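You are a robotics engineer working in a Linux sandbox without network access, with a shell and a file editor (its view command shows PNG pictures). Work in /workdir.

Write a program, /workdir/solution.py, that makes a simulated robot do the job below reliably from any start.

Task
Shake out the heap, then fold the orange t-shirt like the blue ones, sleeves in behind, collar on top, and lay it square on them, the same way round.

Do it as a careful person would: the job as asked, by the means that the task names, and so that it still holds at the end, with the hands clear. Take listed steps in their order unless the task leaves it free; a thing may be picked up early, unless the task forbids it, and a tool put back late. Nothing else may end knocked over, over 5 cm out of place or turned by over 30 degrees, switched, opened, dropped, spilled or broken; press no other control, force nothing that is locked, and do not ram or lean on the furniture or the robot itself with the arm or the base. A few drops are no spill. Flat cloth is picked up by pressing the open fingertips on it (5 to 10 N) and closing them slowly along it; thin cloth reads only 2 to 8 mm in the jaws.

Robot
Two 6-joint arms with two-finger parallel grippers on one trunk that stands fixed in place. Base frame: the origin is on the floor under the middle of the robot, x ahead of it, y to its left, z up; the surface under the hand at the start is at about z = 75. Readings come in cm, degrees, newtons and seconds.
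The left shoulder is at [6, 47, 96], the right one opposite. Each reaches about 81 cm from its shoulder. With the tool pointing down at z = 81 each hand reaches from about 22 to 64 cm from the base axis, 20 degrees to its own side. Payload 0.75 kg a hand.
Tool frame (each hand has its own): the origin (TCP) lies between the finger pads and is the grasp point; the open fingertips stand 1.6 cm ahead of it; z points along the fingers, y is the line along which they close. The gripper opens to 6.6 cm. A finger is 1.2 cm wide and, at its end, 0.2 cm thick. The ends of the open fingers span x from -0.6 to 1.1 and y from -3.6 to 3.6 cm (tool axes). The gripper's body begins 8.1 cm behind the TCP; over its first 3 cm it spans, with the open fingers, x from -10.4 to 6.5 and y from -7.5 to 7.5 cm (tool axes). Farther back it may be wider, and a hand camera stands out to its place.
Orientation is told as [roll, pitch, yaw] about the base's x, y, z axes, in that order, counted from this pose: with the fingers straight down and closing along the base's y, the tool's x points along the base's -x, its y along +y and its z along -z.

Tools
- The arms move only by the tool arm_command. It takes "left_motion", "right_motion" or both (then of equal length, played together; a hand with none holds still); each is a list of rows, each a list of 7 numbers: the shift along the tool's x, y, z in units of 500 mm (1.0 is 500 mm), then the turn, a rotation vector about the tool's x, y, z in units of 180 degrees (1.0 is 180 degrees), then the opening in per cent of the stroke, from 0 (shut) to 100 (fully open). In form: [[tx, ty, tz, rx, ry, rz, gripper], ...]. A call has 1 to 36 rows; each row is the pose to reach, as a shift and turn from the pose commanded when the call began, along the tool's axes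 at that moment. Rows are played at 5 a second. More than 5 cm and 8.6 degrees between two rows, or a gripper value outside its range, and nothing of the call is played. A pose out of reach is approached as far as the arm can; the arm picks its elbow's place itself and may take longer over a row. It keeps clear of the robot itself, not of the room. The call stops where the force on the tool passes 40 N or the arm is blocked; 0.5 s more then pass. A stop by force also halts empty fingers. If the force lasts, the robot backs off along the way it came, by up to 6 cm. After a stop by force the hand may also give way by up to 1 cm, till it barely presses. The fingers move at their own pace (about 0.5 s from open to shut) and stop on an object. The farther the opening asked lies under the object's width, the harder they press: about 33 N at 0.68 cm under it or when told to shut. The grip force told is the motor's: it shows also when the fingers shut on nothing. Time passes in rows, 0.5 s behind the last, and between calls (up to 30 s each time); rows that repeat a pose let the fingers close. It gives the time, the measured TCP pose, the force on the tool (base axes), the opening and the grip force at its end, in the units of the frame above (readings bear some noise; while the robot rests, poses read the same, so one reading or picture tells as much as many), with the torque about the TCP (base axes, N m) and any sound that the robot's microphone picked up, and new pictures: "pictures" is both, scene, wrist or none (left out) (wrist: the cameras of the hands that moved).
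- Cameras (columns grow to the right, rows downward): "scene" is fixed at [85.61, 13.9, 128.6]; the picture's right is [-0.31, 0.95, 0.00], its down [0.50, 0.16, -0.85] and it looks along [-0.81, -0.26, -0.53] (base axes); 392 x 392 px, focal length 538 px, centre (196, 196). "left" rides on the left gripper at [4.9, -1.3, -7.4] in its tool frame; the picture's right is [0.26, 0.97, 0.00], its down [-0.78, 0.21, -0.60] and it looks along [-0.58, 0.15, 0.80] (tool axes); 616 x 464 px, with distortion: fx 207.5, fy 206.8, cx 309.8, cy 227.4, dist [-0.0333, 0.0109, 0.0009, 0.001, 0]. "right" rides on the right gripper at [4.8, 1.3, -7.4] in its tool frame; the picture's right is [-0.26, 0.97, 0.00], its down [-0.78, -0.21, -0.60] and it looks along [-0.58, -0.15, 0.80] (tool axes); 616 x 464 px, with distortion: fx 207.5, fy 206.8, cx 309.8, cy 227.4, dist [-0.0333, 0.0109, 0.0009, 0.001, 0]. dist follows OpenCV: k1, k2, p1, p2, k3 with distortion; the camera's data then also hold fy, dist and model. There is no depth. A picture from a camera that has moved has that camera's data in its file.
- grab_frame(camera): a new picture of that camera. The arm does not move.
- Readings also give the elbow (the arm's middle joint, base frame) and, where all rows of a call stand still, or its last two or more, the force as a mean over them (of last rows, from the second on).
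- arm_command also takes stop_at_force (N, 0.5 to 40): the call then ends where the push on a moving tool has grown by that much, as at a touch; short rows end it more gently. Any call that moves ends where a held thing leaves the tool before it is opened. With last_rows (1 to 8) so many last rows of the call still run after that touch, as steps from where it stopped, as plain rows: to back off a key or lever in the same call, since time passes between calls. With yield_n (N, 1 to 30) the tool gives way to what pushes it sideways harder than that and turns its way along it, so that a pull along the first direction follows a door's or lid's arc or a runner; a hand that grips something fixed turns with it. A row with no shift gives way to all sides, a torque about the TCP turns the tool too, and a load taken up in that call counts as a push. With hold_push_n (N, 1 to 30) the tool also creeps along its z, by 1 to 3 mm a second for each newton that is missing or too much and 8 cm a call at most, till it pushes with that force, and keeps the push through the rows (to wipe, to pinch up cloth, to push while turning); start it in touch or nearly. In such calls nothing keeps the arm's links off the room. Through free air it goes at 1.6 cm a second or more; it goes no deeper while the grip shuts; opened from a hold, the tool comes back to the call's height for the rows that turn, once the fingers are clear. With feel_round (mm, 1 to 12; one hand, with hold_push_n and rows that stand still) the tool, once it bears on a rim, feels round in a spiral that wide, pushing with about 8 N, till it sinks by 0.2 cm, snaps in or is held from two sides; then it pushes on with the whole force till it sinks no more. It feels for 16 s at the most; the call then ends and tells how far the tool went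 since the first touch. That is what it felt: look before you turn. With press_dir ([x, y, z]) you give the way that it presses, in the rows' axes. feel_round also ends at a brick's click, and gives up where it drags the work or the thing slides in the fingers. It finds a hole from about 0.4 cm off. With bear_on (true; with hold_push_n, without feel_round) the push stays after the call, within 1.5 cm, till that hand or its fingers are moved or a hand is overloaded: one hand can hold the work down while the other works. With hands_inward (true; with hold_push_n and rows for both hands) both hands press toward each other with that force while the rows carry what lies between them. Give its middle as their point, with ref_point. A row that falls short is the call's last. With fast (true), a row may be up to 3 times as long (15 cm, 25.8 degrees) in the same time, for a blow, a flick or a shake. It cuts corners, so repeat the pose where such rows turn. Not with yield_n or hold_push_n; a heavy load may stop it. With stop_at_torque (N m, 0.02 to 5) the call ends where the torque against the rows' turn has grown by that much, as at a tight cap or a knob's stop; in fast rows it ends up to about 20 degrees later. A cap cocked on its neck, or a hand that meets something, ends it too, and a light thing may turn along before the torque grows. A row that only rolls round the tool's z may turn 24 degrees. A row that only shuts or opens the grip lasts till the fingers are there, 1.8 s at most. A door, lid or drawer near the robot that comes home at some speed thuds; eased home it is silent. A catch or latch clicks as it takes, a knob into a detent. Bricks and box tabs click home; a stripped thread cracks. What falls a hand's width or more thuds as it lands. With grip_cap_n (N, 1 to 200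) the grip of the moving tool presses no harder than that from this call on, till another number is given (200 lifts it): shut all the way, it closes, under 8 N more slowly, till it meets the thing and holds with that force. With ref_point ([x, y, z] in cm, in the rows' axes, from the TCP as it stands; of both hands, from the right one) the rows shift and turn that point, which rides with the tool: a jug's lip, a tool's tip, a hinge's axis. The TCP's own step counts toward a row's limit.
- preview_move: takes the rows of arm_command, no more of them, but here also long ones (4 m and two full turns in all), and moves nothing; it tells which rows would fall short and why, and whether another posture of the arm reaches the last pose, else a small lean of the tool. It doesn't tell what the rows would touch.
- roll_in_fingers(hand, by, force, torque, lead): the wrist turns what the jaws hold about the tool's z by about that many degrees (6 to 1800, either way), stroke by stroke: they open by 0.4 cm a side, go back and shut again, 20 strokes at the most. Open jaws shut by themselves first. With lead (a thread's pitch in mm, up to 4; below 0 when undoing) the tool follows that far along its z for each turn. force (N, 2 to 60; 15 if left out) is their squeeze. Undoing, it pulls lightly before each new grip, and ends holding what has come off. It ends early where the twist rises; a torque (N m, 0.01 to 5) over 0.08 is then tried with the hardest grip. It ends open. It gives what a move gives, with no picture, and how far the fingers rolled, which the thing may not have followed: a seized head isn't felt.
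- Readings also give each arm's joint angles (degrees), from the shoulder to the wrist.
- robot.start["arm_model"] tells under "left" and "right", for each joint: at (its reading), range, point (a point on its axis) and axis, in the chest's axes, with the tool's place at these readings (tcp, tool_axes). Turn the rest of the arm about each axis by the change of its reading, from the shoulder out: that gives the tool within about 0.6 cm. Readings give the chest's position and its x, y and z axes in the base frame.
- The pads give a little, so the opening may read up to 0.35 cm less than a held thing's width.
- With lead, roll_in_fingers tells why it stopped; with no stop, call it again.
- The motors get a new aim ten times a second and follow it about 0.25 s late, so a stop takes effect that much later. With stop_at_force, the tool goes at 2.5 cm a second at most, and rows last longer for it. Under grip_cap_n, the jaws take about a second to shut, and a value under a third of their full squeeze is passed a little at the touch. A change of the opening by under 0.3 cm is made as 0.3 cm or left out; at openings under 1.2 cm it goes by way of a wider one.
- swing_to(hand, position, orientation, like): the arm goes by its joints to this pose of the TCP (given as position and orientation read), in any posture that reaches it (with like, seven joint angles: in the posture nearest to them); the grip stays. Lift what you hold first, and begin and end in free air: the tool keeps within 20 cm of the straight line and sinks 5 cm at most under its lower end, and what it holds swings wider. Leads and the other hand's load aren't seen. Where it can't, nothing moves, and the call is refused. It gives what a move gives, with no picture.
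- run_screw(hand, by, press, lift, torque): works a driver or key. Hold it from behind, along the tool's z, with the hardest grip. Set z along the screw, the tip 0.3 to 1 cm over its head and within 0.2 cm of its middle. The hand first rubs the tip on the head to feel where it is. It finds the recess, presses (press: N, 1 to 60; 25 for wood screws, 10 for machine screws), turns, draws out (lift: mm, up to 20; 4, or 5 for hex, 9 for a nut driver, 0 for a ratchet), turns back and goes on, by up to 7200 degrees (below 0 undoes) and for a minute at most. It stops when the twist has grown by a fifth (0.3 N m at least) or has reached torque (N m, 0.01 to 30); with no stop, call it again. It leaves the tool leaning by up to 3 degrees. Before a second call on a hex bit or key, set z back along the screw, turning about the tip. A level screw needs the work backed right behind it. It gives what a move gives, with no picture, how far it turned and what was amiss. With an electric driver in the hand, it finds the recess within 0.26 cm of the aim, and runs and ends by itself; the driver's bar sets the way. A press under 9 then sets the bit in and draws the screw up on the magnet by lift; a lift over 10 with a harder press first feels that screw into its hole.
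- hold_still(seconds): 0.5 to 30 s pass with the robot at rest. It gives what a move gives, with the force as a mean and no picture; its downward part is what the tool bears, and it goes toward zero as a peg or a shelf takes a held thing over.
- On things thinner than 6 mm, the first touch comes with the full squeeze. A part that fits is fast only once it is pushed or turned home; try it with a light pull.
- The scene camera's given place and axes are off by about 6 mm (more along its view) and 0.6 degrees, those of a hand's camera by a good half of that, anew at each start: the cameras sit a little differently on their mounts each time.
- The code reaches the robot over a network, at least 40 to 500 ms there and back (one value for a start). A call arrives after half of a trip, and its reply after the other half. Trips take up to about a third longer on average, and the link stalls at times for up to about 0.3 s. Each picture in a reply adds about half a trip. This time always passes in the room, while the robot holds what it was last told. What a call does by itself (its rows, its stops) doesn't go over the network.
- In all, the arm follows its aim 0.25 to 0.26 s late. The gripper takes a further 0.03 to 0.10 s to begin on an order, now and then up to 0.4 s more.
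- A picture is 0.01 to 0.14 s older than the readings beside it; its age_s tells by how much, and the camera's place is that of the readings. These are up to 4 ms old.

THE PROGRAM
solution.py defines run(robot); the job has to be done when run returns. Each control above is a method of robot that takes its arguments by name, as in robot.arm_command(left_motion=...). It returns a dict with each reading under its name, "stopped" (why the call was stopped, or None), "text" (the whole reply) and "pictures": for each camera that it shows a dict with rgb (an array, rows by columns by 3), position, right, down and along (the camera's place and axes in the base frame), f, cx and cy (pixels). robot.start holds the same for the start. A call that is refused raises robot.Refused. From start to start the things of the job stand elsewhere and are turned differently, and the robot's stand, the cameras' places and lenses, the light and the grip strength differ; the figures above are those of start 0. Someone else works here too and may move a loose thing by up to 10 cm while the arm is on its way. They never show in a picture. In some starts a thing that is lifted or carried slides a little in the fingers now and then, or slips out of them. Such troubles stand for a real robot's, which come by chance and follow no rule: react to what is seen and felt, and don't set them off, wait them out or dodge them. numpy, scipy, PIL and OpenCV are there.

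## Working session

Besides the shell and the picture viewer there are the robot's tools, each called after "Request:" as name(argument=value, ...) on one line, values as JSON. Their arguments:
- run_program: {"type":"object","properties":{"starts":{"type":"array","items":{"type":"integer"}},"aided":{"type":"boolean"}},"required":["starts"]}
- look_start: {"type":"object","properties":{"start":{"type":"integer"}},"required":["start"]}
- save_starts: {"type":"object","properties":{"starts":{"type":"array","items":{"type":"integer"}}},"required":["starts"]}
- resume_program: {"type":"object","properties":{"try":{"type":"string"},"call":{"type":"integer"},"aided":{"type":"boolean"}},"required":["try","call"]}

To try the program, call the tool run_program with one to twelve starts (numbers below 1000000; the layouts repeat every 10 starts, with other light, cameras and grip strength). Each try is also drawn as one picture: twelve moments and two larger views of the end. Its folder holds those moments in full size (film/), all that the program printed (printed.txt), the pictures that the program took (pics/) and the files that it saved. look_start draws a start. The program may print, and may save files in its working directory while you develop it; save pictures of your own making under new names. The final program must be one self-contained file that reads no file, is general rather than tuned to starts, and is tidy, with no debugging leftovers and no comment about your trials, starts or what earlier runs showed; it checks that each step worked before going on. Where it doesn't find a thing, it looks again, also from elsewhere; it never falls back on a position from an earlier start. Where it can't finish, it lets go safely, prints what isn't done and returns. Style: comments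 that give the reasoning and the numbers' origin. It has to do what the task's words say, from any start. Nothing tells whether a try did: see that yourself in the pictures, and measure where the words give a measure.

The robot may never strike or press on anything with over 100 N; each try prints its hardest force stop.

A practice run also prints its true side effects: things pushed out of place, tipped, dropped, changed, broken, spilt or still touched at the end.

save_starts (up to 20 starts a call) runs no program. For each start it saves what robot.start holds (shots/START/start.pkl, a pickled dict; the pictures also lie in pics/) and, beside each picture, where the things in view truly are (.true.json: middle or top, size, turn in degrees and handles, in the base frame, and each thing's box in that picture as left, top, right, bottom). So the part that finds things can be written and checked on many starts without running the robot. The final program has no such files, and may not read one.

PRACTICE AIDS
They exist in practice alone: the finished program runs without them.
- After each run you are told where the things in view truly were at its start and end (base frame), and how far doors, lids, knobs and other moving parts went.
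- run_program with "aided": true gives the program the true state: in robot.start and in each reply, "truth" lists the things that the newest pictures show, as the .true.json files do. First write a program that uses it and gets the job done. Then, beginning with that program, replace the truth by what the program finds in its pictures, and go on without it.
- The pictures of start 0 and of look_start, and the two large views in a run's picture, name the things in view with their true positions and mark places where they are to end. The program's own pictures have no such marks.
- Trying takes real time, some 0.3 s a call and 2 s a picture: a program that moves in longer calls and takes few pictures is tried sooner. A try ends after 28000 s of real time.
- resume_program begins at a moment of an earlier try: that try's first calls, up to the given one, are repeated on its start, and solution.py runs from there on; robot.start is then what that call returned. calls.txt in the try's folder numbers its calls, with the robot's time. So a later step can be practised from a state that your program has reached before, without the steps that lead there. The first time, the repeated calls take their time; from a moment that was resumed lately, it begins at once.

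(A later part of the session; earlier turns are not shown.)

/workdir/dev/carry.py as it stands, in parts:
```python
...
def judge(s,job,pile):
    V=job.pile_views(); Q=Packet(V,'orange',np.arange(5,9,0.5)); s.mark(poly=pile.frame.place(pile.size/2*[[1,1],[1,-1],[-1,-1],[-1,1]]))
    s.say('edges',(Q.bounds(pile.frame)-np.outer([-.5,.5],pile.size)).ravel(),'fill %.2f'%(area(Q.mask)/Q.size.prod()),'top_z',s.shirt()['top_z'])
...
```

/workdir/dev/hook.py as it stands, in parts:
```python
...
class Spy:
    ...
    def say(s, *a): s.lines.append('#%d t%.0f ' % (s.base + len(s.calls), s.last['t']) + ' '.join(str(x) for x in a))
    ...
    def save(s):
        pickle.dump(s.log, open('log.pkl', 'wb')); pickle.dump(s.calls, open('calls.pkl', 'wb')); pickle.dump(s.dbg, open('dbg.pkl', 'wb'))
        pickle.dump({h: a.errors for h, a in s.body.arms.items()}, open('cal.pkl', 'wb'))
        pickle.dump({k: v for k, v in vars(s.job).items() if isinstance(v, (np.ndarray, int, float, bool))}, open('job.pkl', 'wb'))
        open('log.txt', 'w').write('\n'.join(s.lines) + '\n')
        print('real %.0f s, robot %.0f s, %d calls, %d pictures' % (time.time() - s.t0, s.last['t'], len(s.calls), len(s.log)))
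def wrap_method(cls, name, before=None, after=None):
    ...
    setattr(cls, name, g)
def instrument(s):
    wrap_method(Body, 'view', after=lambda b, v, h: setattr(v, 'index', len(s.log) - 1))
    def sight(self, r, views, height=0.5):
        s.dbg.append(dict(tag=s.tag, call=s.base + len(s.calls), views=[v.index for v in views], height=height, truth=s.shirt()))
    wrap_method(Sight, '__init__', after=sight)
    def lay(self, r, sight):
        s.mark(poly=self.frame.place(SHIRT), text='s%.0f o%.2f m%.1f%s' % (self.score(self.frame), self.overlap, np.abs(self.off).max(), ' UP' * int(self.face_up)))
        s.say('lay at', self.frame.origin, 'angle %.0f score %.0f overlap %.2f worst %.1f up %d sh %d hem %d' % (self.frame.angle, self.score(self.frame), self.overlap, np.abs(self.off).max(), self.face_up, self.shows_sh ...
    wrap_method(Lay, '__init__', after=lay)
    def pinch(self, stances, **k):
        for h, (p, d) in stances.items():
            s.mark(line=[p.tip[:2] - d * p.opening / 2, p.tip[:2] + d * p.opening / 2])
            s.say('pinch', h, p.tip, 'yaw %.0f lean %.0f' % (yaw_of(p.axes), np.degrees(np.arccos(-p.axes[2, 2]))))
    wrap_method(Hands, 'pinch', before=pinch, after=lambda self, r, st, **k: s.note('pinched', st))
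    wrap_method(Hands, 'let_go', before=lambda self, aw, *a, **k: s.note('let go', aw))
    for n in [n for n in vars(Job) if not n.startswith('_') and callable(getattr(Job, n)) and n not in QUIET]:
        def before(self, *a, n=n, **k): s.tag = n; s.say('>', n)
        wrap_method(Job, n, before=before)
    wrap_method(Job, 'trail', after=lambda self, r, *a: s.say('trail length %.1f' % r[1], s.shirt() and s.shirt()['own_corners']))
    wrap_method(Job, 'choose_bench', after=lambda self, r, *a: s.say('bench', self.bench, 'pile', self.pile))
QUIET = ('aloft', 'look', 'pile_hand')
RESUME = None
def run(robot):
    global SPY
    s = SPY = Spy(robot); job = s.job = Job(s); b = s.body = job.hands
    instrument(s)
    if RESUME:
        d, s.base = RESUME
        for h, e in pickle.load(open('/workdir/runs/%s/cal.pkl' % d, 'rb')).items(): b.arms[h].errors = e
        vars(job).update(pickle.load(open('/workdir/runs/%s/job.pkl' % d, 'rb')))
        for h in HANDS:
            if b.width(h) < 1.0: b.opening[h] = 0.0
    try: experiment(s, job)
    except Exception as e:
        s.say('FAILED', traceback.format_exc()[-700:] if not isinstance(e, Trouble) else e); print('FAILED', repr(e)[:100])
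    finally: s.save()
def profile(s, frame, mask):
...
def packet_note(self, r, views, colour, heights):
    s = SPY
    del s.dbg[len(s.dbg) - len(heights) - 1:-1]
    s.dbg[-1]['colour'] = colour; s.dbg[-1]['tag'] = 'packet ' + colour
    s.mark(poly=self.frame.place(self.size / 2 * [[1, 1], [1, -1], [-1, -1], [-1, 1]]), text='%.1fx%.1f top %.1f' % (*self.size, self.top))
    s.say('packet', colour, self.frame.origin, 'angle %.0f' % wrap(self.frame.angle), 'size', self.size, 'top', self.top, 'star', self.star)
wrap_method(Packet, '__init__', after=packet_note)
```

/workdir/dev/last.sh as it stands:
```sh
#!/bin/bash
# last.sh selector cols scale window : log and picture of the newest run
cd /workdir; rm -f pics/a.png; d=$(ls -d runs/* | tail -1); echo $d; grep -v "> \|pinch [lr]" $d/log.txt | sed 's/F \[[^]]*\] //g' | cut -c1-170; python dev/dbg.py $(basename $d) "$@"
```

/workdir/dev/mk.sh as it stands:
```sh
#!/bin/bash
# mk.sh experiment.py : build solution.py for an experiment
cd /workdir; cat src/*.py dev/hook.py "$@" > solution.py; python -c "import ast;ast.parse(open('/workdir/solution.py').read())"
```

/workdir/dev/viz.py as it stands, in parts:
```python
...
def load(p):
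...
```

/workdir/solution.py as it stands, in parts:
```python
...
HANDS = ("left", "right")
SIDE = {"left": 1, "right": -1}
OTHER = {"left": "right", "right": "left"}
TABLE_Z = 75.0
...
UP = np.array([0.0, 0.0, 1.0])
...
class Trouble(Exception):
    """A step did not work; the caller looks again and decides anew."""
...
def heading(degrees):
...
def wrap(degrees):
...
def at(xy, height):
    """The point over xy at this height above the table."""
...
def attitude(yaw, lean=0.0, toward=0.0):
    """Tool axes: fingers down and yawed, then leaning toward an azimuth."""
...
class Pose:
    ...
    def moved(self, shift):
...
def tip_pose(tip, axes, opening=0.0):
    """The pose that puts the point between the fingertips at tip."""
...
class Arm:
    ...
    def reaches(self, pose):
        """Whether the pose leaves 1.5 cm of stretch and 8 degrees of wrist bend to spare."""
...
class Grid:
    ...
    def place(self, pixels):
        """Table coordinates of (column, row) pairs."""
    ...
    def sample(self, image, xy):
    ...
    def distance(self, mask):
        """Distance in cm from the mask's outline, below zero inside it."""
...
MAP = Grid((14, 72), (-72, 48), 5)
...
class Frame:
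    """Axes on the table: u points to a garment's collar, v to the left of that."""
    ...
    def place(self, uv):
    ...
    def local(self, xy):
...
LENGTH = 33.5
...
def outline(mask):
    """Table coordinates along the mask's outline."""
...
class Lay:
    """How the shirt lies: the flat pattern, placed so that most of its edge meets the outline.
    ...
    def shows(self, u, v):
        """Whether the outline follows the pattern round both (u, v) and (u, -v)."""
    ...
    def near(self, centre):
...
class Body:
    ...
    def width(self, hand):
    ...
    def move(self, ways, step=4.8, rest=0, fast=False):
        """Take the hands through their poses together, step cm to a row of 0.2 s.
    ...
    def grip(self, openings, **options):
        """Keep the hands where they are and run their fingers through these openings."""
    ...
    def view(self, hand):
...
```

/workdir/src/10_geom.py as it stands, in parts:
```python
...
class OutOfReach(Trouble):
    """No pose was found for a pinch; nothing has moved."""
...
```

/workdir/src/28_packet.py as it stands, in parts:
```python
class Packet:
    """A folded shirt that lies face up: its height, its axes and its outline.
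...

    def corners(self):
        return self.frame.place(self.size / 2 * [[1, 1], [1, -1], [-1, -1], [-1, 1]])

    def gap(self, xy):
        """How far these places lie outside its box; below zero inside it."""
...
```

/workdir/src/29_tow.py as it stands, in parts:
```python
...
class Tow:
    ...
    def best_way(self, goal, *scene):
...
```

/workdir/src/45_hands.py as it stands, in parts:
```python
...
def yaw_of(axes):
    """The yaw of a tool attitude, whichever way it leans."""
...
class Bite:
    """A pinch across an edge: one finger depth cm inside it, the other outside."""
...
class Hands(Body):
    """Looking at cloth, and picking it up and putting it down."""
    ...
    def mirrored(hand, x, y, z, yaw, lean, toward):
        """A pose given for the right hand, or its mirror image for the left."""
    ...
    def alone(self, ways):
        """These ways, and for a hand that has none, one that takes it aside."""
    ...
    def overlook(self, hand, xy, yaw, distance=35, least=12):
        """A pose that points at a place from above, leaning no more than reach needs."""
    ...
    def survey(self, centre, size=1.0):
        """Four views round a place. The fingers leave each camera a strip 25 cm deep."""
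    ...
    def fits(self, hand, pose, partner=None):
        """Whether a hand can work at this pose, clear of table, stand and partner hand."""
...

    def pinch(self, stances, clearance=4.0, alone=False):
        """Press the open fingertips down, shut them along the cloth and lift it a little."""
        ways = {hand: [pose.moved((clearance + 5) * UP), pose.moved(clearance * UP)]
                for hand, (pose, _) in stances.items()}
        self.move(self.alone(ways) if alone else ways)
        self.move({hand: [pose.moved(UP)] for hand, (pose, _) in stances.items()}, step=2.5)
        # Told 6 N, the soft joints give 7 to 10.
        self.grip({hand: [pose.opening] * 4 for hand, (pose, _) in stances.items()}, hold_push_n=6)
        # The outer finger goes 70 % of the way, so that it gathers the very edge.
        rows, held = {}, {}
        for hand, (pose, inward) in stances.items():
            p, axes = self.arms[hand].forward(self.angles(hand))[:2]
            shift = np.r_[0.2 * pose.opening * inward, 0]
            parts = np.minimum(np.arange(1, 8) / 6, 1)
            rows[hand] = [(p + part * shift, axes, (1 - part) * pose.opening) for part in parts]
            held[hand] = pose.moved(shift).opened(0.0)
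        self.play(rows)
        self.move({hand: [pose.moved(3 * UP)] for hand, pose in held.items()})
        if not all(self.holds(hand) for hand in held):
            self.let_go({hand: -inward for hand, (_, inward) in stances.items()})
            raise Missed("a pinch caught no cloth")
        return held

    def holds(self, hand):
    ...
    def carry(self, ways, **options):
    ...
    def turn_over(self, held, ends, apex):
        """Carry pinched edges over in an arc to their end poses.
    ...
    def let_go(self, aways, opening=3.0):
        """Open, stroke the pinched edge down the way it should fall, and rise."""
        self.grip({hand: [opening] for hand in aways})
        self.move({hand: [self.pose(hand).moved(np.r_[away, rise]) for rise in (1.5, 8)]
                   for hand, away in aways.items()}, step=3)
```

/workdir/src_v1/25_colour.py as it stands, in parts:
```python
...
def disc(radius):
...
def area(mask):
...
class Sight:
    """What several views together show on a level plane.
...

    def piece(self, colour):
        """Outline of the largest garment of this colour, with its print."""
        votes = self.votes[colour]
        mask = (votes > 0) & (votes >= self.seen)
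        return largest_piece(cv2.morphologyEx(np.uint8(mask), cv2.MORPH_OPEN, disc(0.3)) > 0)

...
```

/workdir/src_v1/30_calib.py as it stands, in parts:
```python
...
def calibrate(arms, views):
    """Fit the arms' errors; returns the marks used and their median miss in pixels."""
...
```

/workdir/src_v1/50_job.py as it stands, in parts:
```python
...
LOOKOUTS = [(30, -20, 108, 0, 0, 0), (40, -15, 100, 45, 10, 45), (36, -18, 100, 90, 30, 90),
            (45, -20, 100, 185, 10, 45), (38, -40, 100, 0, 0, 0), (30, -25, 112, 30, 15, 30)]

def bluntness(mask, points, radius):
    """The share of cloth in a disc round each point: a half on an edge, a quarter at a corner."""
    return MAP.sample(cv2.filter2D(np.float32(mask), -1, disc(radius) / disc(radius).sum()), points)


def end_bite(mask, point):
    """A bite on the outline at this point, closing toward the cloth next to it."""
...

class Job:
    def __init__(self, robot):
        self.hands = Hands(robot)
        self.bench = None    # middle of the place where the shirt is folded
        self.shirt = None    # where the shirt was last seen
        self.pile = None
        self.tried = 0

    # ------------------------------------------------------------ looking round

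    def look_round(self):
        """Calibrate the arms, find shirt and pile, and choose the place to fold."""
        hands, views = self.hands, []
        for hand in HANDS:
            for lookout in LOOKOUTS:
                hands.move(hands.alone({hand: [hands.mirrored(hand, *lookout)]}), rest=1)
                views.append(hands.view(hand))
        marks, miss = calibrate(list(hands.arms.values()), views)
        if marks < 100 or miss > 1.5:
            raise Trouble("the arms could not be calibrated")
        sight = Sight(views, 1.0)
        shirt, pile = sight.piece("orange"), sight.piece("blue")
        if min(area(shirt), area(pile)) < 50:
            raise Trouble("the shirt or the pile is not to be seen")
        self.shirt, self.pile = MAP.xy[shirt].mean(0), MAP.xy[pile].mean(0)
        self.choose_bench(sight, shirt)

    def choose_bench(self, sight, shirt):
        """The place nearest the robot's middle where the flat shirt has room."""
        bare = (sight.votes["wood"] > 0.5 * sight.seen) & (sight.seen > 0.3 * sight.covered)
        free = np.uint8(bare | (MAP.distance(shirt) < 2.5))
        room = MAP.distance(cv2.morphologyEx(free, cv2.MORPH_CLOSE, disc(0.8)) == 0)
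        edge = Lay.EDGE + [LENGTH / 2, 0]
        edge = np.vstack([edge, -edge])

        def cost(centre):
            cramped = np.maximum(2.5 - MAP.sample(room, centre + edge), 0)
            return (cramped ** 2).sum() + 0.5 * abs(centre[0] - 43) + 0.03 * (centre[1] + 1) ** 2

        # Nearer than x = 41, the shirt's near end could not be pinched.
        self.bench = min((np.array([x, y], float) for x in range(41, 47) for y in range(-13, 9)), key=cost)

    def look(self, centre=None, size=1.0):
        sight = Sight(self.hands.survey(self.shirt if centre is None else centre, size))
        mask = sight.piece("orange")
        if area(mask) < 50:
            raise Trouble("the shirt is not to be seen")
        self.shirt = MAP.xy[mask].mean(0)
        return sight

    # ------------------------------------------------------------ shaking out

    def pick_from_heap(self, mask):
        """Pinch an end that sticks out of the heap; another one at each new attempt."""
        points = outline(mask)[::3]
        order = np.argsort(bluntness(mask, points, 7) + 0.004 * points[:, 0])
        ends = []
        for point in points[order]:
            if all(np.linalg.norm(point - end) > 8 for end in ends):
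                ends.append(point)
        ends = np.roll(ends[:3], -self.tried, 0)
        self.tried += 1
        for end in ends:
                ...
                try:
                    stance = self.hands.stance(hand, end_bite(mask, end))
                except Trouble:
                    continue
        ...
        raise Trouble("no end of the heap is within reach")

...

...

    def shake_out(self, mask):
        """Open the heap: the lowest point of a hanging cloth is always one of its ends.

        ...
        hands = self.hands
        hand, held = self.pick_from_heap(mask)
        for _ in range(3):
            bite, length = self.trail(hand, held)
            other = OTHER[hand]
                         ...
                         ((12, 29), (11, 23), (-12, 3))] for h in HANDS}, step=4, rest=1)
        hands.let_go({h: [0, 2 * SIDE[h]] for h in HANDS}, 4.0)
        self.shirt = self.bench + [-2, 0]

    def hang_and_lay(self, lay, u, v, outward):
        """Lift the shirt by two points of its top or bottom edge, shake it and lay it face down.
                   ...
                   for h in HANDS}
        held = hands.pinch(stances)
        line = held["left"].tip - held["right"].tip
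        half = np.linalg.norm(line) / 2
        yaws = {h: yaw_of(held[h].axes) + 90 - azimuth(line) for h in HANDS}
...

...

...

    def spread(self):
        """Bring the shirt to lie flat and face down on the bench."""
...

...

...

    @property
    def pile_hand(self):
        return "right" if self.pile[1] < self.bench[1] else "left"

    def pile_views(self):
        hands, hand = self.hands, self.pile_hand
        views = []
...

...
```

View /workdir/pics/a.png

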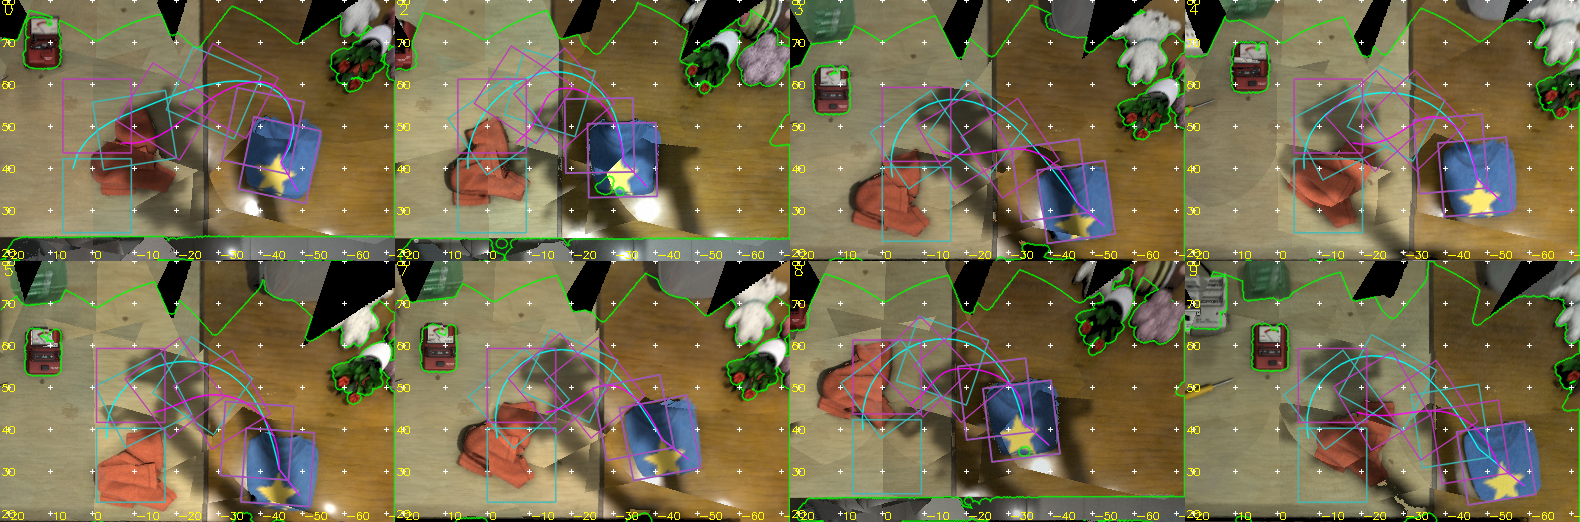

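```bash
cd /workdir; python - <<'E'
t=open('src/50_job.py').read()
def sub(a,b):
    global t
    assert t.count(a)==1,(a,t.count(a)); t=t.replace(a,b)
def between(a,b,new):
    global t
    i=t.index(a); j=t.index(b,i) if b else len(t); t=t[:i]+new+t[j:]
between('class Job:','    # ------------------------------------------------------------ shaking out','''class Job:
    def __init__(self, robot):
        self.hands = Hands(robot)
        self.free = None     # map of the table's clear parts
        self.bench = None    # middle of the place where the shirt is folded
        self.shirt = None    # where the shirt was last seen
        self.pile = None     # the top blue shirt as it was last seen
        self.picks = 0       # how often the heap has been picked at

    # ------------------------------------------------------------ looking round

    def look_round(self, shift):
        """Calibrate the arms, find shirt and pile, and choose the place to fold."""
        hands, views = self.hands, []
        for hand in HANDS:
            for lookout in LOOKOUTS:
                hands.move(hands.alone({hand: [hands.mirrored(hand, *lookout).moved(shift)]}), rest=1)
                views.append(hands.view(hand))
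        marks, miss = calibrate(list(hands.arms.values()), views)
        if marks < 100 or miss > 1.5:
            raise Trouble("the arms could not be calibrated")
        sight = Sight(views, 1.0)
        shirt, pile = sight.piece("orange"), sight.piece("blue")
        if min(area(shirt), area(pile)) < 50:
            raise Trouble("the shirt or the pile is not to be seen")
        self.shirt = MAP.xy[shirt].mean(0)
        self.free = sight.bare | (MAP.distance(shirt) < 2.5)
        self.choose_bench()
        self.look_at_pile(MAP.xy[pile].mean(0))

    def room(self):
        """Distance from the nearest thing or edge; specks and seams under 1.6 cm don't count."""
        return MAP.distance(cv2.morphologyEx(np.uint8(self.free), cv2.MORPH_CLOSE, disc(0.8)) == 0)

    def choose_bench(self):
        """The place nearest the robot's middle where the flat shirt has room."""
        room, edge = self.room(), Lay.EDGE + [LENGTH / 2, 0]
        edge = np.vstack([edge, -edge])

        def cost(centre):
            cramped = np.maximum(2.5 - MAP.sample(room, centre + edge), 0)
            return (cramped ** 2).sum() + 0.5 * abs(centre[0] - 43) + 0.03 * (centre[1] + 1) ** 2

        # Nearer than x = 41, the shirt's near end could not be pinched.
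        self.bench = min((np.array([x, y], float) for x in range(41, 47) for y in range(-13, 9)), key=cost)

    def look(self, size=1.0):
        """Survey the shirt where it should be, and from farther off if it is not there."""
        for centre, spread in ((self.shirt, size), (self.bench, 1.6), (self.pile.frame.origin, 1.6)):
            for _ in range(2):
                sight = Sight(self.hands.survey(centre, spread))
                mask = sight.piece("orange")
                if area(mask) < 50:
                    break
                self.shirt = MAP.xy[mask].mean(0)
                if np.linalg.norm(self.shirt - centre) < 12:
                    break
                centre, spread = self.shirt, size
            if area(mask) >= 50:
                return sight
        raise Trouble("the shirt is not to be seen")

    def pile_hand(self, xy):
        return "right" if xy[1] < self.bench[1] else "left"

    def pile_views(self, xy):
        """Three views round the pile, which only one hand reaches."""
        hands, hand = self.hands, self.pile_hand(xy)
        views = []
        for yaw in (105, 15, -75):
            hands.move(hands.alone({hand: [hands.overlook(hand, xy, -SIDE[hand] * yaw, 36, 0)]}), rest=1)
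            views.append(hands.view(hand))
        return views

    def look_at_pile(self, xy):
        """Measure the pile, from right above it, and note the clear table round it."""
        for _ in range(3):
            views = self.pile_views(xy)
            self.pile = Packet(views, "blue", np.arange(3, 4.6, 0.5))
            if np.linalg.norm(self.pile.frame.origin - xy) < 5:
                self.free |= Sight(views).bare
                return
            xy = self.pile.frame.origin
        raise Trouble("the pile cannot be measured")

    def floor(self, xy):
        """Height of what the shirt lies on at a place."""
        return PILE_HEIGHT if self.pile.gap(xy) < 1 else 0.0

''')
sub('''        ends = np.roll(ends[:3], -self.tried, 0)
        self.tried += 1''','''        ends = np.roll(ends[:3], -self.picks, 0)
        self.picks += 1''')
sub('''                    stance = self.hands.stance(hand, end_bite(mask, end))
                except Trouble:''','''                    stance = self.hands.stance(hand, end_bite(mask, end), height=self.floor(end))
                except OutOfReach:''')
sub('''        hand, held = self.pick_from_heap(mask)
''','''        hand, held = self.pick_from_heap(mask)
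        self.shirt = self.bench + [-4, 0]
''')
sub('''for h in HANDS}, 4.0)
        self.shirt = self.bench + [-2, 0]
''','''for h in HANDS}, 4.0)
''')
sub('''        held = hands.pinch(stances)
        line''','''        held = hands.pinch(stances)
        self.shirt = self.bench
        line''')
sub('''for h in HANDS}, 4.0)
        self.shirt = self.bench

''','''for h in HANDS}, 4.0)

''')
between('    def spread(self):',None,'''    def hang(self, lay, count):
        """Hang the shirt from an edge that shows and can be reached; tell whether one could.

        A fold that lies in a pinch stays in, so the points change with the count of hangs.
        """
        if abs(lay.frame.u[0]) < 0.5:
            return False
        options = [(lay.shows_shoulders, *SHOULDERS), (lay.shows_shoulders, *BESIDE_COLLAR),
                   (lay.shows_hem, *HEM)]
        for shows, *points in options[::-1] if count == 2 else options:
            try:
                if shows:
                    self.hang_and_lay(lay, *points)
                    return True
            except OutOfReach:
                pass
        return False

    def spread(self):
        """Bring the shirt to lie flat and face down on the bench, along the robot's x."""
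        hangs = 0
        for _ in range(16):
            lay = Lay(self.look())
            if lay.flat and not lay.face_up and abs(lay.frame.u[0]) > 0.95 and lay.near(self.bench):
                return lay
            try:
                hangs += 1
                if hangs > 5 or not self.hang(lay, hangs - 1):
                    hangs = 0
                    self.shake_out(lay.mask)
            except Trouble as trouble:
                self.recover(trouble)
        raise Trouble("the shirt does not come to lie flat")

    # ------------------------------------------------------------ folding

    def fold_in(self, frame, side, edge, end, apex):
        """Take a point of one side's edge over to end; both are (u, v) in the shirt's axes."""
        hands, inward = self.hands, frame.angle - 90 * side
        hand = "left" if side * frame.v[1] > 0 else "right"
        stance = hands.stance(hand, Bite(frame.place(edge), inward, 2.5, 3.5))
        held = hands.pinch({hand: stance}, alone=True)
        hands.turn_over(held, {hand: tip_pose(at(frame.place(end), 2), held[hand].axes)}, apex)
        hands.let_go({hand: 1.5 * heading(inward)}, 2.0)

    def fold_sides(self, lay):
        """Fold the sleeves and then the hem's corners onto the back; give the strip's outline.

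        An edge that lay at v comes to lie at 2 * half - v, and the fold's loop
        and the bite take up some more.
        """
        frame, mask = lay.frame, lay.mask
        for _ in range(5):
            points, folds = frame.local(outline(mask)), []
            for side in (1, -1):
                tip = points[(side * points[:, 1] - 0.1 * points[:, 0]).argmax()]
                low = points[np.abs(points[:, 0] + 29) < 2]
                if not len(low):
                    raise Trouble("the shirt has not stayed flat")
                corner = low[(side * low[:, 1]).argmax()]
                if side * tip[1] > 15:
                    reach = (side * tip[1] + 20.3) / 2
                    folds.append((side, tip, (-9.3, side * (2 * HALF + 3.2 - reach)), 9))
                elif side * corner[1] > HALF + 0.9:
                    folds.append((side, corner, (corner[0], side * (2 * HEM_HALF + 1.2 - 12.4)), 4))
            if not folds:
                return mask
            for fold in folds:
                try:
                    self.fold_in(frame, *fold)
                except Missed as trouble:
                    print(f"Trying again: {trouble}.")
            mask = self.look().piece("orange")
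        raise Trouble("the sides do not stay folded in")

    def fold_half(self, frame, mask):
        """Lay the shoulders over onto the hem, the collar's tips a little past it."""
        hands = self.hands
        points = frame.local(MAP.xy[mask])
        upper = points[(points[:, 0] < -4) & (points[:, 0] > -16), 1]
        middle, half = (upper.max() + upper.min()) / 2, np.ptp(upper) / 2
        top, hem = points[:, 0].max(), points[np.abs(points[:, 1] - middle) < 5, 0].min()
        if abs(middle) > 1.5 or abs(half - HALF) > 1.5 or abs(top - hem - LENGTH) > 2.5:
            raise Trouble("the strip is not straight")
        edges, ends = {}, {}
        for side in (1, -1):
            hand = "left" if side * frame.v[1] > 0 else "right"
            v = middle + side * (half - 1.7)
            u = points[np.abs(points[:, 1] - v) < 0.3, 0].max()
            edges[hand] = frame.place((u, v))
            ends[hand] = frame.place((hem - 1.5 + (top - u) + 2.5, v))
        stances, lands = {}, {}
        for hand in HANDS:
            bite = Bite(edges[hand], frame.angle + 180, 4.2, 5.2)
            stances[hand] = hands.stance(hand, bite, edges[OTHER[hand]])
            lands[hand] = hands.stance(hand, Bite(ends[hand], frame.angle, 0, 0), ends[OTHER[hand]], 3)[0]
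        hands.turn_over(hands.pinch(stances), lands, 12)
        hands.let_go({hand: -1.5 * frame.u for hand in HANDS}, 2.5)
        self.shirt = frame.place((hem + LENGTH / 4, middle))

    def look_at_packet(self):
        packet = Packet(self.look(0.5).views, "orange", np.arange(1, 4, 0.5))
        if not packet.neat(self.pile):
            raise Trouble("the shirt is not folded neatly")
        return packet

    # ------------------------------------------------------------ onto the pile

    def take_corner(self, hand, packet, side, height=0.0):
        """Pinch all layers at a corner of the fold; give the pose and its place on the packet."""
        hands, frame = self.hands, packet.frame
        edge = frame.place(packet.size / 2 * (-1, side) + (0.3, -2.4 * side))
        bite = Bite(edge, frame.angle - 15 * side, 4.2, 5.4)
        stance = hands.stance(hand, bite, height=height, slack=15)
        held = hands.pinch({hand: stance}, clearance=5, alone=True)[hand]
        return held, frame.local(held.tip[:2])

    def tow_onto_pile(self, packet, goal):
        hands, hand, pile = self.hands, self.pile_hand(goal.origin), self.pile
        held, pinch = self.take_corner(hand, packet, -np.sign(goal.local(self.bench)[1]))
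        self.free |= (packet.gap(MAP.xy) < 3) | (pile.gap(MAP.xy) < 3)
        frames = Tow(packet, pinch).best_way(goal, self.room(), pile, hands.arms[hand].shoulder[:2])
        way, yaw = [], yaw_of(held.axes) - packet.frame.angle
        for frame in frames:
            # The corner rises ahead of the pile, so that the edges behind it clear the step.
            xy = frame.place(pinch)
            height = np.interp(pile.gap(xy), (3, 10), (PILE_HEIGHT + 4, 3.5))
            way.append(tip_pose(at(xy, height), attitude(yaw + frame.angle)))
        self.shirt = (self.bench + goal.origin) / 2
        hands.carry({hand: way[:-3:2]}, step=3)
        hands.carry({hand: [way[-3], way[-1].moved(-1.5 * UP)]}, step=2, rest=1)
        hands.let_go({hand: -0.5 * goal.u}, 4.0)

    def lay_on_pile(self):
        packet = self.look_at_packet()
        self.look_at_pile(self.pile.frame.origin)
        self.tow_onto_pile(packet, self.pile.frame)

    # ------------------------------------------------------------ the whole job

    def recover(self, trouble):
        """Put down what the hands hold, open them and take them up."""
        print(f"Trying again: {trouble}.")
        self.let_go_safely()

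    def let_go_safely(self):
        hands = self.hands
        poses = {hand: hands.pose(hand) for hand in HANDS}
        down = {hand: [tip_pose(at(pose.tip[:2], self.floor(pose.tip[:2]) + 3), attitude(yaw_of(pose.axes)))]
                for hand, pose in poses.items() if hands.holds(hand)}
        if down:
            hands.move(down, step=3)
        hands.let_go({hand: (0, 0) for hand in HANDS if hand in down or poses[hand].tip[2] < TABLE_Z + 15}, 4.0)

    def do(self):
        self.look_round((0, 0, 0))
        for _ in range(4):
            try:
                lay = self.spread()
                self.fold_half(lay.frame, self.fold_sides(lay))
                self.lay_on_pile()
                return
            except Trouble as trouble:
                self.recover(trouble)
''')
sub('''def bluntness''','''# Points to hang the shirt from, as (u, v) and the way that their edge faces.
SHOULDERS, BESIDE_COLLAR, HEM = (-2.5, 9.5, 1), (-1.4, 7.2, 1), (-LENGTH, 10.5, -1)

# Half widths to fold to. The blue shirts are 16.3 cm wide, and the loops of the
# side folds spread by 0.7 cm under the upper half. The hem is to lie hidden.
HALF, HEM_HALF = 7.4, 7.2
PILE_HEIGHT = 4.0


def bluntness''')
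open('src/50_job.py','w').write(t)

t=open('src/25_colour.py').read()
sub('''    def piece(self, colour):''','''    @property
    def bare(self):
        """Where the table's wood shows."""
        return (self.votes["wood"] > 0.5 * self.seen) & (self.seen > 0.3 * self.covered)

    def piece(self, colour):''')
open('src/25_colour.py','w').write(t)
t=open('src/28_packet.py').read()
sub('''    def corners(self):''','''    def neat(self, model):
        """Whether it has the model's size, fills its box and shows its print in the middle."""
        return (np.abs(self.size - model.size).max() < 3.0 and area(self.mask) > 0.85 * self.size.prod()
                and abs(self.star[1]) < 1.5)

    def corners(self):''')
open('src/28_packet.py','w').write(t)
t=open('src/45_hands.py').read()
sub('''        self.grip({hand: [opening] for hand in aways})
''','''        if not aways:
            return
        self.grip({hand: [opening] for hand in aways})
''')
open('src/45_hands.py','w').write(t)
t=open('dev/hook.py').read()
sub("self.bench, 'pile', self.pile))","self.bench))")
sub("QUIET = ('aloft', 'look', 'pile_hand')","QUIET = ('aloft', 'look', 'pile_hand', 'room', 'floor', 'pile_views', 'hang')")
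sub("if isinstance(v, (np.ndarray, int, float, bool))}","if isinstance(v, (np.ndarray, int, float, bool))} | ({'pile_': (s.job.pile.frame.origin, s.job.pile.frame.angle, s.job.pile.size, s.job.pile.top, s.job.pile.star)} if isinstance(s.job.pile, Packet) else {})")
sub("""        for h in HANDS:
            if b.width(h) < 1.0""","""        if hasattr(job, 'pile_'):
            p = job.pile = Packet.__new__(Packet); o, a, p.size, p.top, p.star = job.pile_; p.frame = Frame(o, a)
        for h in HANDS:
            if b.width(h) < 1.0""")
sub("    instrument(s)\n","    instrument(s)\n    import builtins\n    globals()['print'] = lambda *a: (s.say('PRINT', *a), builtins.print(*a) if 'real' in str(a[0]) or 'FAILED' in str(a[0]) else None)\n")
sub("    wrap_method(Job, 'choose_bench'","    wrap_method(Job, 'fold_half', before=lambda self, f, m: profile(s, f, m))\n    wrap_method(Job, 'choose_bench'")
sub("s.say('packet', colour, self.frame.origin, 'angle %.0f' % wrap(self.frame.angle), 'size', self.size, 'top', self.top, 'star', self.star)","s.say('packet', colour, self.frame.origin, 'angle %.0f' % wrap(self.frame.angle), 'size', self.size, 'top', self.top, 'star', self.star, 'fill %.2f' % (area(self.mask) / self.size.prod()))")
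open('dev/hook.py','w').write(t)
t=open('dev/carry.py').read()
sub("V=job.pile_views(); Q","V=job.pile_views(pile.frame.origin); Q")
open('dev/carry.py','w').write(t)
E
cat > dev/y7.py <<'E'
def experiment(s,job):
    job.do(); judge(s,job,job.pile); side(s,job,'side',job.pile.frame.origin)
E
dev/mk.sh dev/carry.py dev/y7.py; cat dev/fake.py; cat src/30_calib.py; python -m pyflakes solution.py 2>&1 | head
```

```text
"""Kinematic stand-in for the robot, to catch planning bugs: python dev/fake.py [start]"""
import sys,pickle,runpy,numpy as np,os
from scipy.spatial.transform import Rotation as Rot
class Fake:
    class Refused(Exception): pass
    def __init__(s,G,n):
        s.start=pickle.load(open('/workdir/shots/%d/start.pkl'%n,'rb')); s.G=G; s.t=0
        import json,glob
        s.truth=json.load(open(glob.glob('/workdir/shots/%d/pics/*scene*.true.json'%n)[0]))['things']
        s.arm={h:G['Arm'](s.start['arm_model'][h],[0,0,96.],np.eye(3)) for h in ('left','right')}
        s.q={h:a.rest.copy() for h,a in s.arm.items()}; s.w={h:6.6 for h in s.arm}
    def reply(s):
        r=dict(stopped=None,text='',t=s.t,pictures={})
        for h,a in s.arm.items():
            q=np.zeros(7); q[a.joints]=np.degrees(s.q[h]); r[h+'_joint angles']=q.tolist(); r[h+'_gripper_width']=max(s.w[h],0.3); r[h+'_force']=[0,0,0]; r[h+'_position']=a.forward(s.q[h])[0].tolist()
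        return r
    def arm_command(s,**k):
        for h,a in s.arm.items():
            if h+'_motion' not in k: continue
            rows=np.array(k[h+'_motion']); assert len(rows)<=36
            p0,R0=a.forward(s.q[h])[:2]; p,R=p0,R0; m=3 if k.get('fast') else 1
            for r in rows:
                p2=p0+R0@r[:3]*50; R2=R0@Rot.from_rotvec(r[3:6]*np.pi).as_matrix()
                assert np.linalg.norm(p2-p)<=5*m and np.degrees(Rot.from_matrix(R.T@R2).magnitude())<=8.6*m,(h,r)
                p,R=p2,R2; s.q[h]=a.inverse(p,R,s.q[h]); assert s.q[h] is not None; s.w[h]=r[6]*.066
        s.t+=0.2*len(rows)+0.5
        return s.reply()
    def grab_frame(s,camera): return dict(text='',pictures={camera:s.start['pictures'][camera]},truth=s.truth)
if __name__=='__main__':
    os.makedirs('/tmp/fake',exist_ok=True); os.chdir('/tmp/fake')
    G={'__name__':'sol'}; exec(compile(open('/workdir/solution.py').read(),'/workdir/solution.py','exec'),G)
    G['calibrate']=lambda *a:(999,0.5)
    G['run'](Fake(G,int(sys.argv[1]) if len(sys.argv)>1 else 4))


# ---------------------------------------------------------------- calibration
# The readings are off by degrees, which is centimetres on the table. Most of
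# it is a fixed offset in each joint, so it can be found from the wood grain
# and marks of the table top, which have to coincide in all views.

def table_features(view):
    """Places and SIFT descriptors of marks on the table top."""
    grey = np.log(cv2.cvtColor(view.rgb, cv2.COLOR_RGB2GRAY) + 8.0)
    cloth = cv2.dilate(np.uint8(view.colours["orange"] | view.colours["blue"]), np.ones((7, 7)))
    top, usable = view.from_above([grey, view.clear * (1 - cloth)])
    usable = np.float32((usable > 0.99) & (view.slant() < 1.5))
    # Dividing by the local contrast takes out shadows and brings up faint grain.
    level = cv2.GaussianBlur(top * usable, (0, 0), 7) / (cv2.GaussianBlur(usable, (0, 0), 7) + 1e-3)
    detail = (top - level) * usable
    detail /= np.sqrt(cv2.GaussianBlur(detail ** 2, (0, 0), 10)) + 0.015
    image = np.uint8(np.clip(128 + 45 * detail, 0, 255))
    sift = cv2.SIFT_create(contrastThreshold=0.02, edgeThreshold=15)
    found = sift.detect(image, cv2.erode(np.uint8(usable), np.ones((9, 9))))
    # All top views have the same heading, so the descriptors stay upright.
    upright = [cv2.KeyPoint(x, y, k.size, 0, k.response, k.octave)
               for (x, y), k in {k.pt: k for k in found if k.size > 2.2}.items()]
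    if not upright:
        return np.zeros((0, 2)), np.zeros((0, 128), np.float32)
    upright, descriptors = sift.compute(image, upright)
    return MAP.place([k.pt for k in upright]), descriptors


def matching_marks(first, second, radius):
    """Pairs of places at which two views show the same mark."""
    (xy_a, looks_a), (xy_b, looks_b) = first, second
    if min(len(xy_a), len(xy_b)) < 10:
        return None
    unlike = ((looks_a ** 2).sum(1)[:, None] + (looks_b ** 2).sum(1) - 2 * looks_a @ looks_b.T)
    unlike[np.linalg.norm(xy_a[:, None] - xy_b, axis=2) > radius] = 1e9
    each = np.arange(len(xy_a))
    best, second_best = np.argpartition(unlike, 1, axis=1)[:, :2].T
    # Lowe's ratio test (0.8), and each must be the other's best match.
    good = ((unlike[each, best] < 0.64 * unlike[each, second_best])
            & (unlike[each, best] < 330 ** 2) & (unlike.argmin(0)[best] == each))
    a, b = xy_a[good], xy_b[best[good]]
    if len(a) < 8:
        return None
    fitting = cv2.findHomography(a, b, cv2.RANSAC, 0.25)[1].ravel() > 0
    return (a[fitting], b[fitting]) if fitting.sum() >= 8 else None


def calibrate(arms, views):
    """Fit the arms' errors; returns the marks used and their median miss in pixels."""
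    spread = np.concatenate([arm.ERROR_SPREAD for arm in arms])

    def take_up(x):
        for arm, errors in zip(arms, np.split(x * spread, len(arms))):
            arm.errors = errors
        for view in views:
            view.locate()

    def misses(x, pairs):
        take_up(x)
        result = []
        for a, b, rays_a, rays_b in pairs:
            rays = rays_a @ a.axes.T
            marks = a.p + rays * ((TABLE_Z - a.p[2]) / rays[:, 2:])
            result.append((b.rays_to(marks[:, :2]) - rays_b) * b.lens[0, 0])
        return np.vstack(result)

    x = np.concatenate([arm.errors for arm in arms]) / spread
    # 6 degrees on each of two views 45 cm up make 10 cm; then a finer round.
    for radius in (10.0, 1.5):
        take_up(x)
        features = [table_features(view) for view in views]
        pairs = []
        for (a, marks_a), (b, marks_b) in itertools.combinations(zip(views, features), 2):
            found = matching_marks(marks_a, marks_b, radius)
            if found:
                pairs.append((a, b, a.rays_to(found[0]), b.rays_to(found[1])))
        if not pairs:
            return 0, np.inf
        for _ in range(10):
            miss = misses(x, pairs)
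            jac = np.stack([(misses(x + 1e-3 * e, pairs) - miss).ravel() / 1e-3
                            for e in np.eye(len(x))], 1)
            size = np.linalg.norm(miss, axis=1)
            scale = max(0.5, 1.5 * np.median(size))
            # Cauchy weights drop shadows and things that stand above the top.
            weight = np.repeat(1 / (scale ** 2 + size ** 2) / 2, 3)
            x = x - np.linalg.solve(jac.T @ (weight[:, None] * jac) + np.eye(len(x)),
                                    jac.T @ (weight * miss.ravel()) + x)
    size = np.linalg.norm(misses(x, pairs), axis=1)
    return int((size < 1.5).sum()), float(np.median(size))
python3.13: No module named pyflakes
```

```bash
cd /workdir; cat > dev/y8.py <<'E'
RESUME=('023_start13',77)
def experiment(s,job):
    job.free=pickle.load(open('/workdir/dev/room3.pkl','rb'))[0]>0
    job.look_at_pile(job.pile)
    lay=job.spread(); job.fold_half(lay.frame,job.fold_sides(lay)); job.lay_on_pile()
    judge(s,job,job.pile); side(s,job,'side',job.pile.frame.origin)
E
dev/mk.sh dev/carry.py dev/y8.py
```

```text
(no output)
```

Request:
resume_program(try="023_start13", call=77, aided=true)

```text
start 13: the program ran to its end; ended at 273 s after 70 calls; force stops 0; side effects: none; picture: runs/032_start13/film.png
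truly, at the start (base frame, cm): orange t-shirt middle [33.4, -1.8, 77.1], its own corners (two of the hem, then the upper outer ends) [[28.3, -10.4, 75.2], [33.1, -8.3, 77.1], [43.6, -8.6, 75.3], [28.6, 6.9, 75.1]], the middle of its top edge [42.4, -3.7, 75.8], 27% lying open; test button middle [55.0, 12.0, 77.0], slid to -0.0 (shut 0.0, open 0.3); screwdriver middle [49.2, 26.3, 75.8], turned -70.0 degrees; battery tester middle [59.0, 12.0, 76.5], turned -90.0 degrees; folded blue t-shirt middle [32.2, -45.7, 78.0], turned -82.0 degrees; folded blue t-shirt middle [32.2, -46.1, 76.0], turned -85.0 degrees
truly, at the end (base frame, cm): orange t-shirt middle [27.4, -10.7, 76.9], its own corners (two of the hem, then the upper outer ends) [[23.5, -10.0, 75.5], [24.8, -8.1, 76.0], [25.5, -14.3, 77.0], [22.2, -10.0, 76.0]], the middle of its top edge [23.4, -9.7, 79.6], 24% lying open; test button middle [55.0, 12.0, 77.0], slid to -0.0 (shut 0.0, open 0.3)
truly, parts that move: test button slides from 0 (shut) to 3 (open) mm: -0 at the start, -0 to -0 on the way, -0 at the end; green box lid turns from 0 (shut) to 115 (open) degrees: -0 at the start, -0 to -0 on the way, -0 at the end
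FAILED Trouble('no print shows on the orange shirt')
real 449 s, robot 272 s, 70 calls, 19 pictures
```

```bash
cd /workdir; dev/last.sh D 5 7 "(20,22)"
```

```text
runs/032_start13
#83 t152 packet blue [ 31.7 -45.5] angle 7 size [16.8 16.2] top 3.0 star [-5.   0.5] fill 0.93
#89 t161 lay at [55.6 -7.1] angle 4 score 105 overlap 0.95 worst 1.5 up 0 sh 1 hem 1 open 0.94
#94 t172 pinched | l tip [43.4 10.  75.7] w 0.24
#95 t176 let go | l tip [46.7 -9.7 78.8] w 0.24
#102 t189 pinched | r tip [ 45.5 -26.   76.1] w 0.27
#103 t192 let go | r tip [46.7 -6.  78. ] w 0.27
#116 t213 pinched | l tip [24.3  2.  75.8] w 0.32
#117 t216 let go | l tip [25.4 -6.6 78.4] w 0.32
#124 t228 pinched | r tip [ 25.5 -17.9  76.6] w 0.38
#125 t230 let go | r tip [ 25.8 -12.7  78. ] w 0.38
#133 t240 profile 5.7/-7.0 6.3/-8.2 6.5/-8.2 6.8/-7.8 7.0/-7.4 6.8/-7.0 6.1/-6.6 u -34.6..-0.5
#138 t250 pinched | l tip [51.1 -3.2 76.1] w 0.59 | r tip [ 49.8 -14.3  76.5] w 0.46
#139 t257 let go | l tip [22.7 -5.2 79.7] w 0.32 | r tip [ 25.6 -15.9  78.9] w 0.43
#147 t272 TROUBLE in __init__ no print shows on the orange shirt
#147 t272 FAILED no print shows on the orange shirt
#147 t272 PRINT FAILED Trouble('no print shows on the orange shirt')
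12
```

View /workdir/pics/a.png

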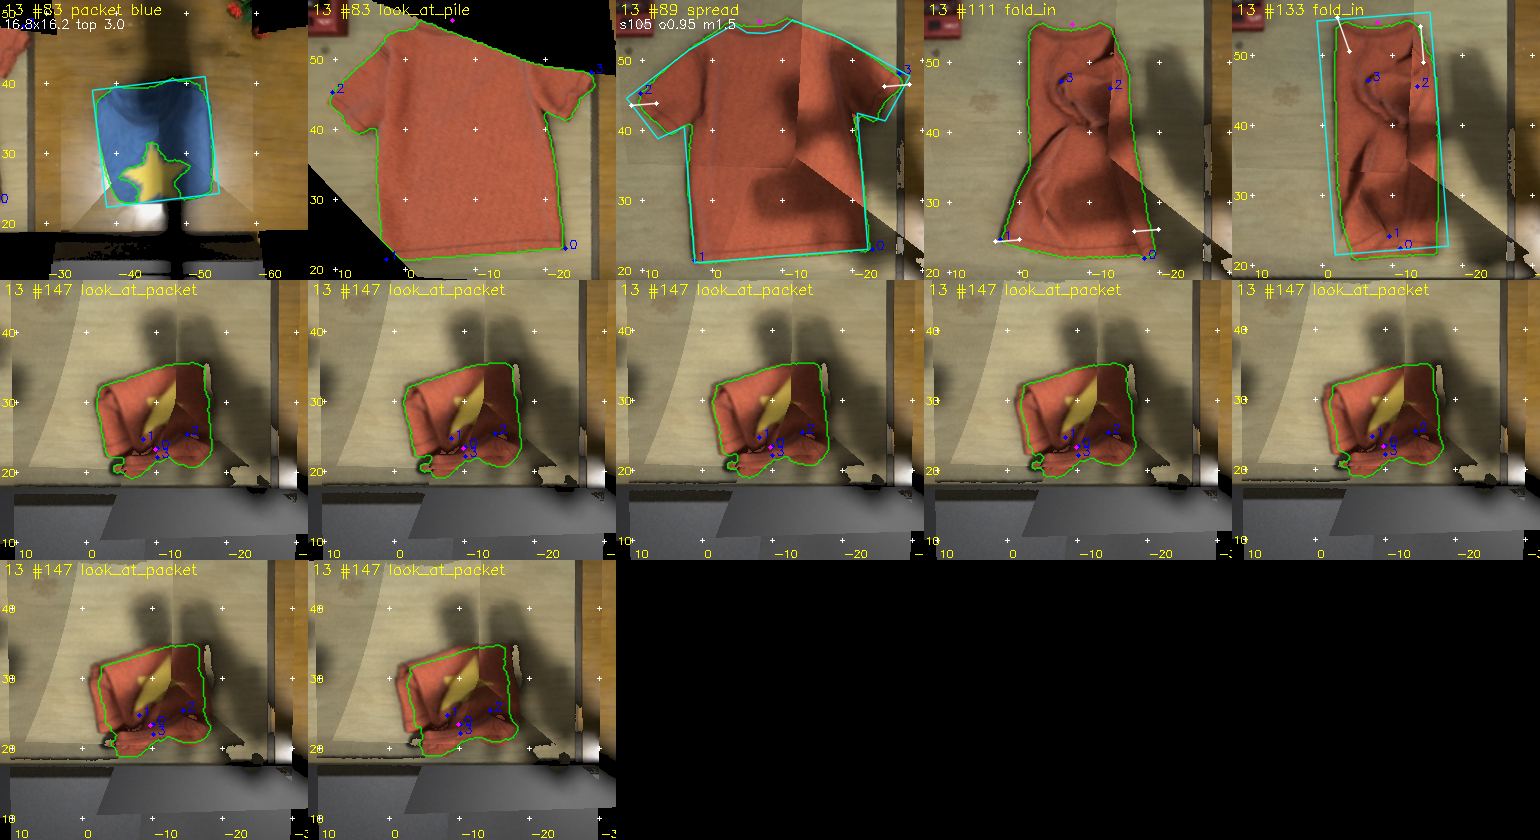

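```bash
cd /workdir; grep "pinch [lr]" runs/032_start13/log.txt | tail -2; ls runs/032_start13/film; sed -n '132,142p' runs/032_start13/calls.txt | cut -c1-100; python - <<'E'
exec(open('/workdir/dev/common.py').read())
for run,rng in (('032_start13',(137,140)),('026_start11',(137,141))):
    C=pickle.load(open('runs/%s/calls.pkl'%run,'rb')); base={'032_start13':77,'026_start11':127}[run]
    for i,c in enumerate(C):
        if rng[0]<=base+i+1<=rng[1] and c['name']=='arm_command':
            r=c['reply']; print(run,base+i+1,len(c['kw'].get('left_motion',[])),[(np.round(r[h+'_position']),np.round(r[h+'_orientation']),r[h+'_gripper_width']) for h in HANDS])
E
grep "pinch\|let go" runs/026_start11/log.txt
```

```text
#133 t240 pinch left [53.1 -2.8 75. ] yaw -71 lean 35
#133 t240 pinch right [ 51.6 -14.1  75. ] yaw 94 lean 35
00_0s.png
01_22s.png
02_48s.png
03_69s.png
04_88s.png
05_106s.png
06_119s.png
07_141s.png
08_166s.png
09_198s.png
10_236s.png
11_273s.png
132 240.2 s grab_frame
133 240.7 s grab_frame
134 244.0 s arm_command
135 245.3 s arm_command
136 246.9 s arm_command
137 249.3 s arm_command
138 250.5 s arm_command
139 256.6 s arm_command
140 262.4 s arm_command
141 264.1 s arm_command
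142 268.0 s arm_command
032_start13 137 7 [(array([54., -3., 78.]), array([  1., -38., -70.]), 0.62), (array([ 52., -15.,  77.]), array([ -0., -35.,  91.]), 0.46)]
032_start13 138 1 [(array([51., -2., 78.]), array([  0., -35., -71.]), 0.59), (array([ 50., -15.,  78.]), array([  3., -33.,  91.]), 0.46)]
032_start13 139 25 [(array([23., -5., 81.]), array([-2., 18., 94.]), 0.32), (array([ 26., -17.,  80.]), array([ -1., -29.,  92.]), 0.43)]
032_start13 140 1 [(array([23., -5., 81.]), array([-2., 17., 94.]), 2.54), (array([ 26., -17.,  80.]), array([ -2., -29.,  92.]), 2.54)]
026_start11 137 7 [(array([56.,  4., 78.]), array([ -2., -40., -85.]), 0.36), (array([53., -9., 77.]), array([ -2., -30.,  89.]), 0.42)]
026_start11 138 1 [(array([55.,  5., 78.]), array([ -4., -38., -86.]), 0.35), (array([ 51., -10.,  77.]), array([ -0., -27.,  89.]), 0.42)]
026_start11 139 19 [(array([26.,  5., 81.]), array([  -0.,  -32., -100.]), 0.35), (array([26., -9., 80.]), array([ -3., -30.,  90.]), 0.42)]
026_start11 141 1 [(array([26.,  5., 81.]), array([  -0.,  -32., -100.]), 2.55), (array([26., -9., 80.]), array([ -3., -29.,  90.]), 2.52)]
#133 t250 pinch left [55.4  3.8 75. ] yaw -92 lean 35
#133 t250 pinch right [52.8 -8.6 75. ] yaw 88 lean 30
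#138 t260 pinched | l tip [53.6  3.9 76.2] F [10.8 -7.2 -2.4] w 0.35 | r tip [51.  -8.7 76.1] F [ 7.5  5.5 -3.2] w 0.42
#140 t265 let go | l tip [24.6  4.6 79.4] F [0.3 0.7 1. ] w 0.35 | r tip [26.3 -8.  79. ] F [-0.4  0.   1.1] w 0.42
```

```bash
cd /workdir; cat > dev/ed.py <<'E'
class Ed:
    def __init__(s,f): s.f='/workdir/'+f; s.t=open(s.f).read()
    def sub(s,a,b):
        assert s.t.count(a)==1,(s.f,a,s.t.count(a)); s.t=s.t.replace(a,b); s.save(); return s
    def between(s,a,b,new):
        i=s.t.index(a); j=s.t.index(b,i) if b else len(s.t); s.t=s.t[:i]+new+s.t[j:]; s.save(); return s
    def save(s): open(s.f,'w').write(s.t)
E
python - <<'E'
exec(open('/workdir/dev/ed.py').read())
Ed('src/45_hands.py').sub('''    def pinch(self, stances''','''    def landing(self, hand, xy, yaw, partner):
        """A pose just over a place with about this yaw, so that what is held isn't twisted."""
        options = [(abs(off) + 0.3 * abs(lean) + 8 * height, yaw + off, lean, height)
                   for off in range(-20, 21, 10) for lean in range(-25, 41, 5) for height in (3, 4, 5, 6)]
        for _, turned, lean, height in sorted(options):
            pose = tip_pose(at(xy, height), attitude(turned, lean, turned))
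            if self.fits(hand, pose, partner):
                return pose
        raise OutOfReach(f"the {hand} hand cannot lay cloth at {np.round(xy)}")

    def pinch(self, stances''')
Ed('src/50_job.py').sub('''            lands[hand] = hands.stance(hand, Bite(ends[hand], frame.angle, 0, 0), ends[OTHER[hand]], 3)[0]
''','''            lands[hand] = hands.landing(hand, ends[hand], yaw_of(stances[hand][0].axes), ends[OTHER[hand]])
''').sub('''            stances[hand] = hands.stance(hand, bite, edges[OTHER[hand]])
''','''            stances[hand] = hands.stance(hand, bite, edges[OTHER[hand]], slack=30)
''')
Ed('dev/hook.py').sub("    wrap_method(Hands, 'let_go'","    wrap_method(Hands, 'landing', after=lambda self, p, h, *a: s.say('landing', h, p.tip, 'yaw %.0f lean %.0f' % (yaw_of(p.axes), np.degrees(np.arccos(-p.axes[2, 2])))))\n    wrap_method(Hands, 'let_go'")
Ed('dev/hook.py').sub("wrap_method(Packet, '__init__', after=packet_note)","""wrap_method(Packet, '__init__', after=packet_note)
_pi = Packet.__init__
def _pinit(self, views, colour, heights):
    n = len(SPY.dbg)
    try: _pi(self, views, colour, heights)
    except Trouble: del SPY.dbg[n + 1:]; raise
Packet.__init__ = _pinit""")
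E
cat > dev/y8.py <<'E'
RESUME=('032_start13',125)
def experiment(s,job):
    job.shirt=job.bench; job.hands.let_go({'right':(0,1.5)},2.0)
    job.fold_half(Frame(np.array([55.6,-7.1]),4),job.look().piece('orange')); job.lay_on_pile()
    judge(s,job,job.pile); side(s,job,'side',job.pile.frame.origin)
E
dev/mk.sh dev/carry.py dev/y8.py
```

```text
(no output)
```

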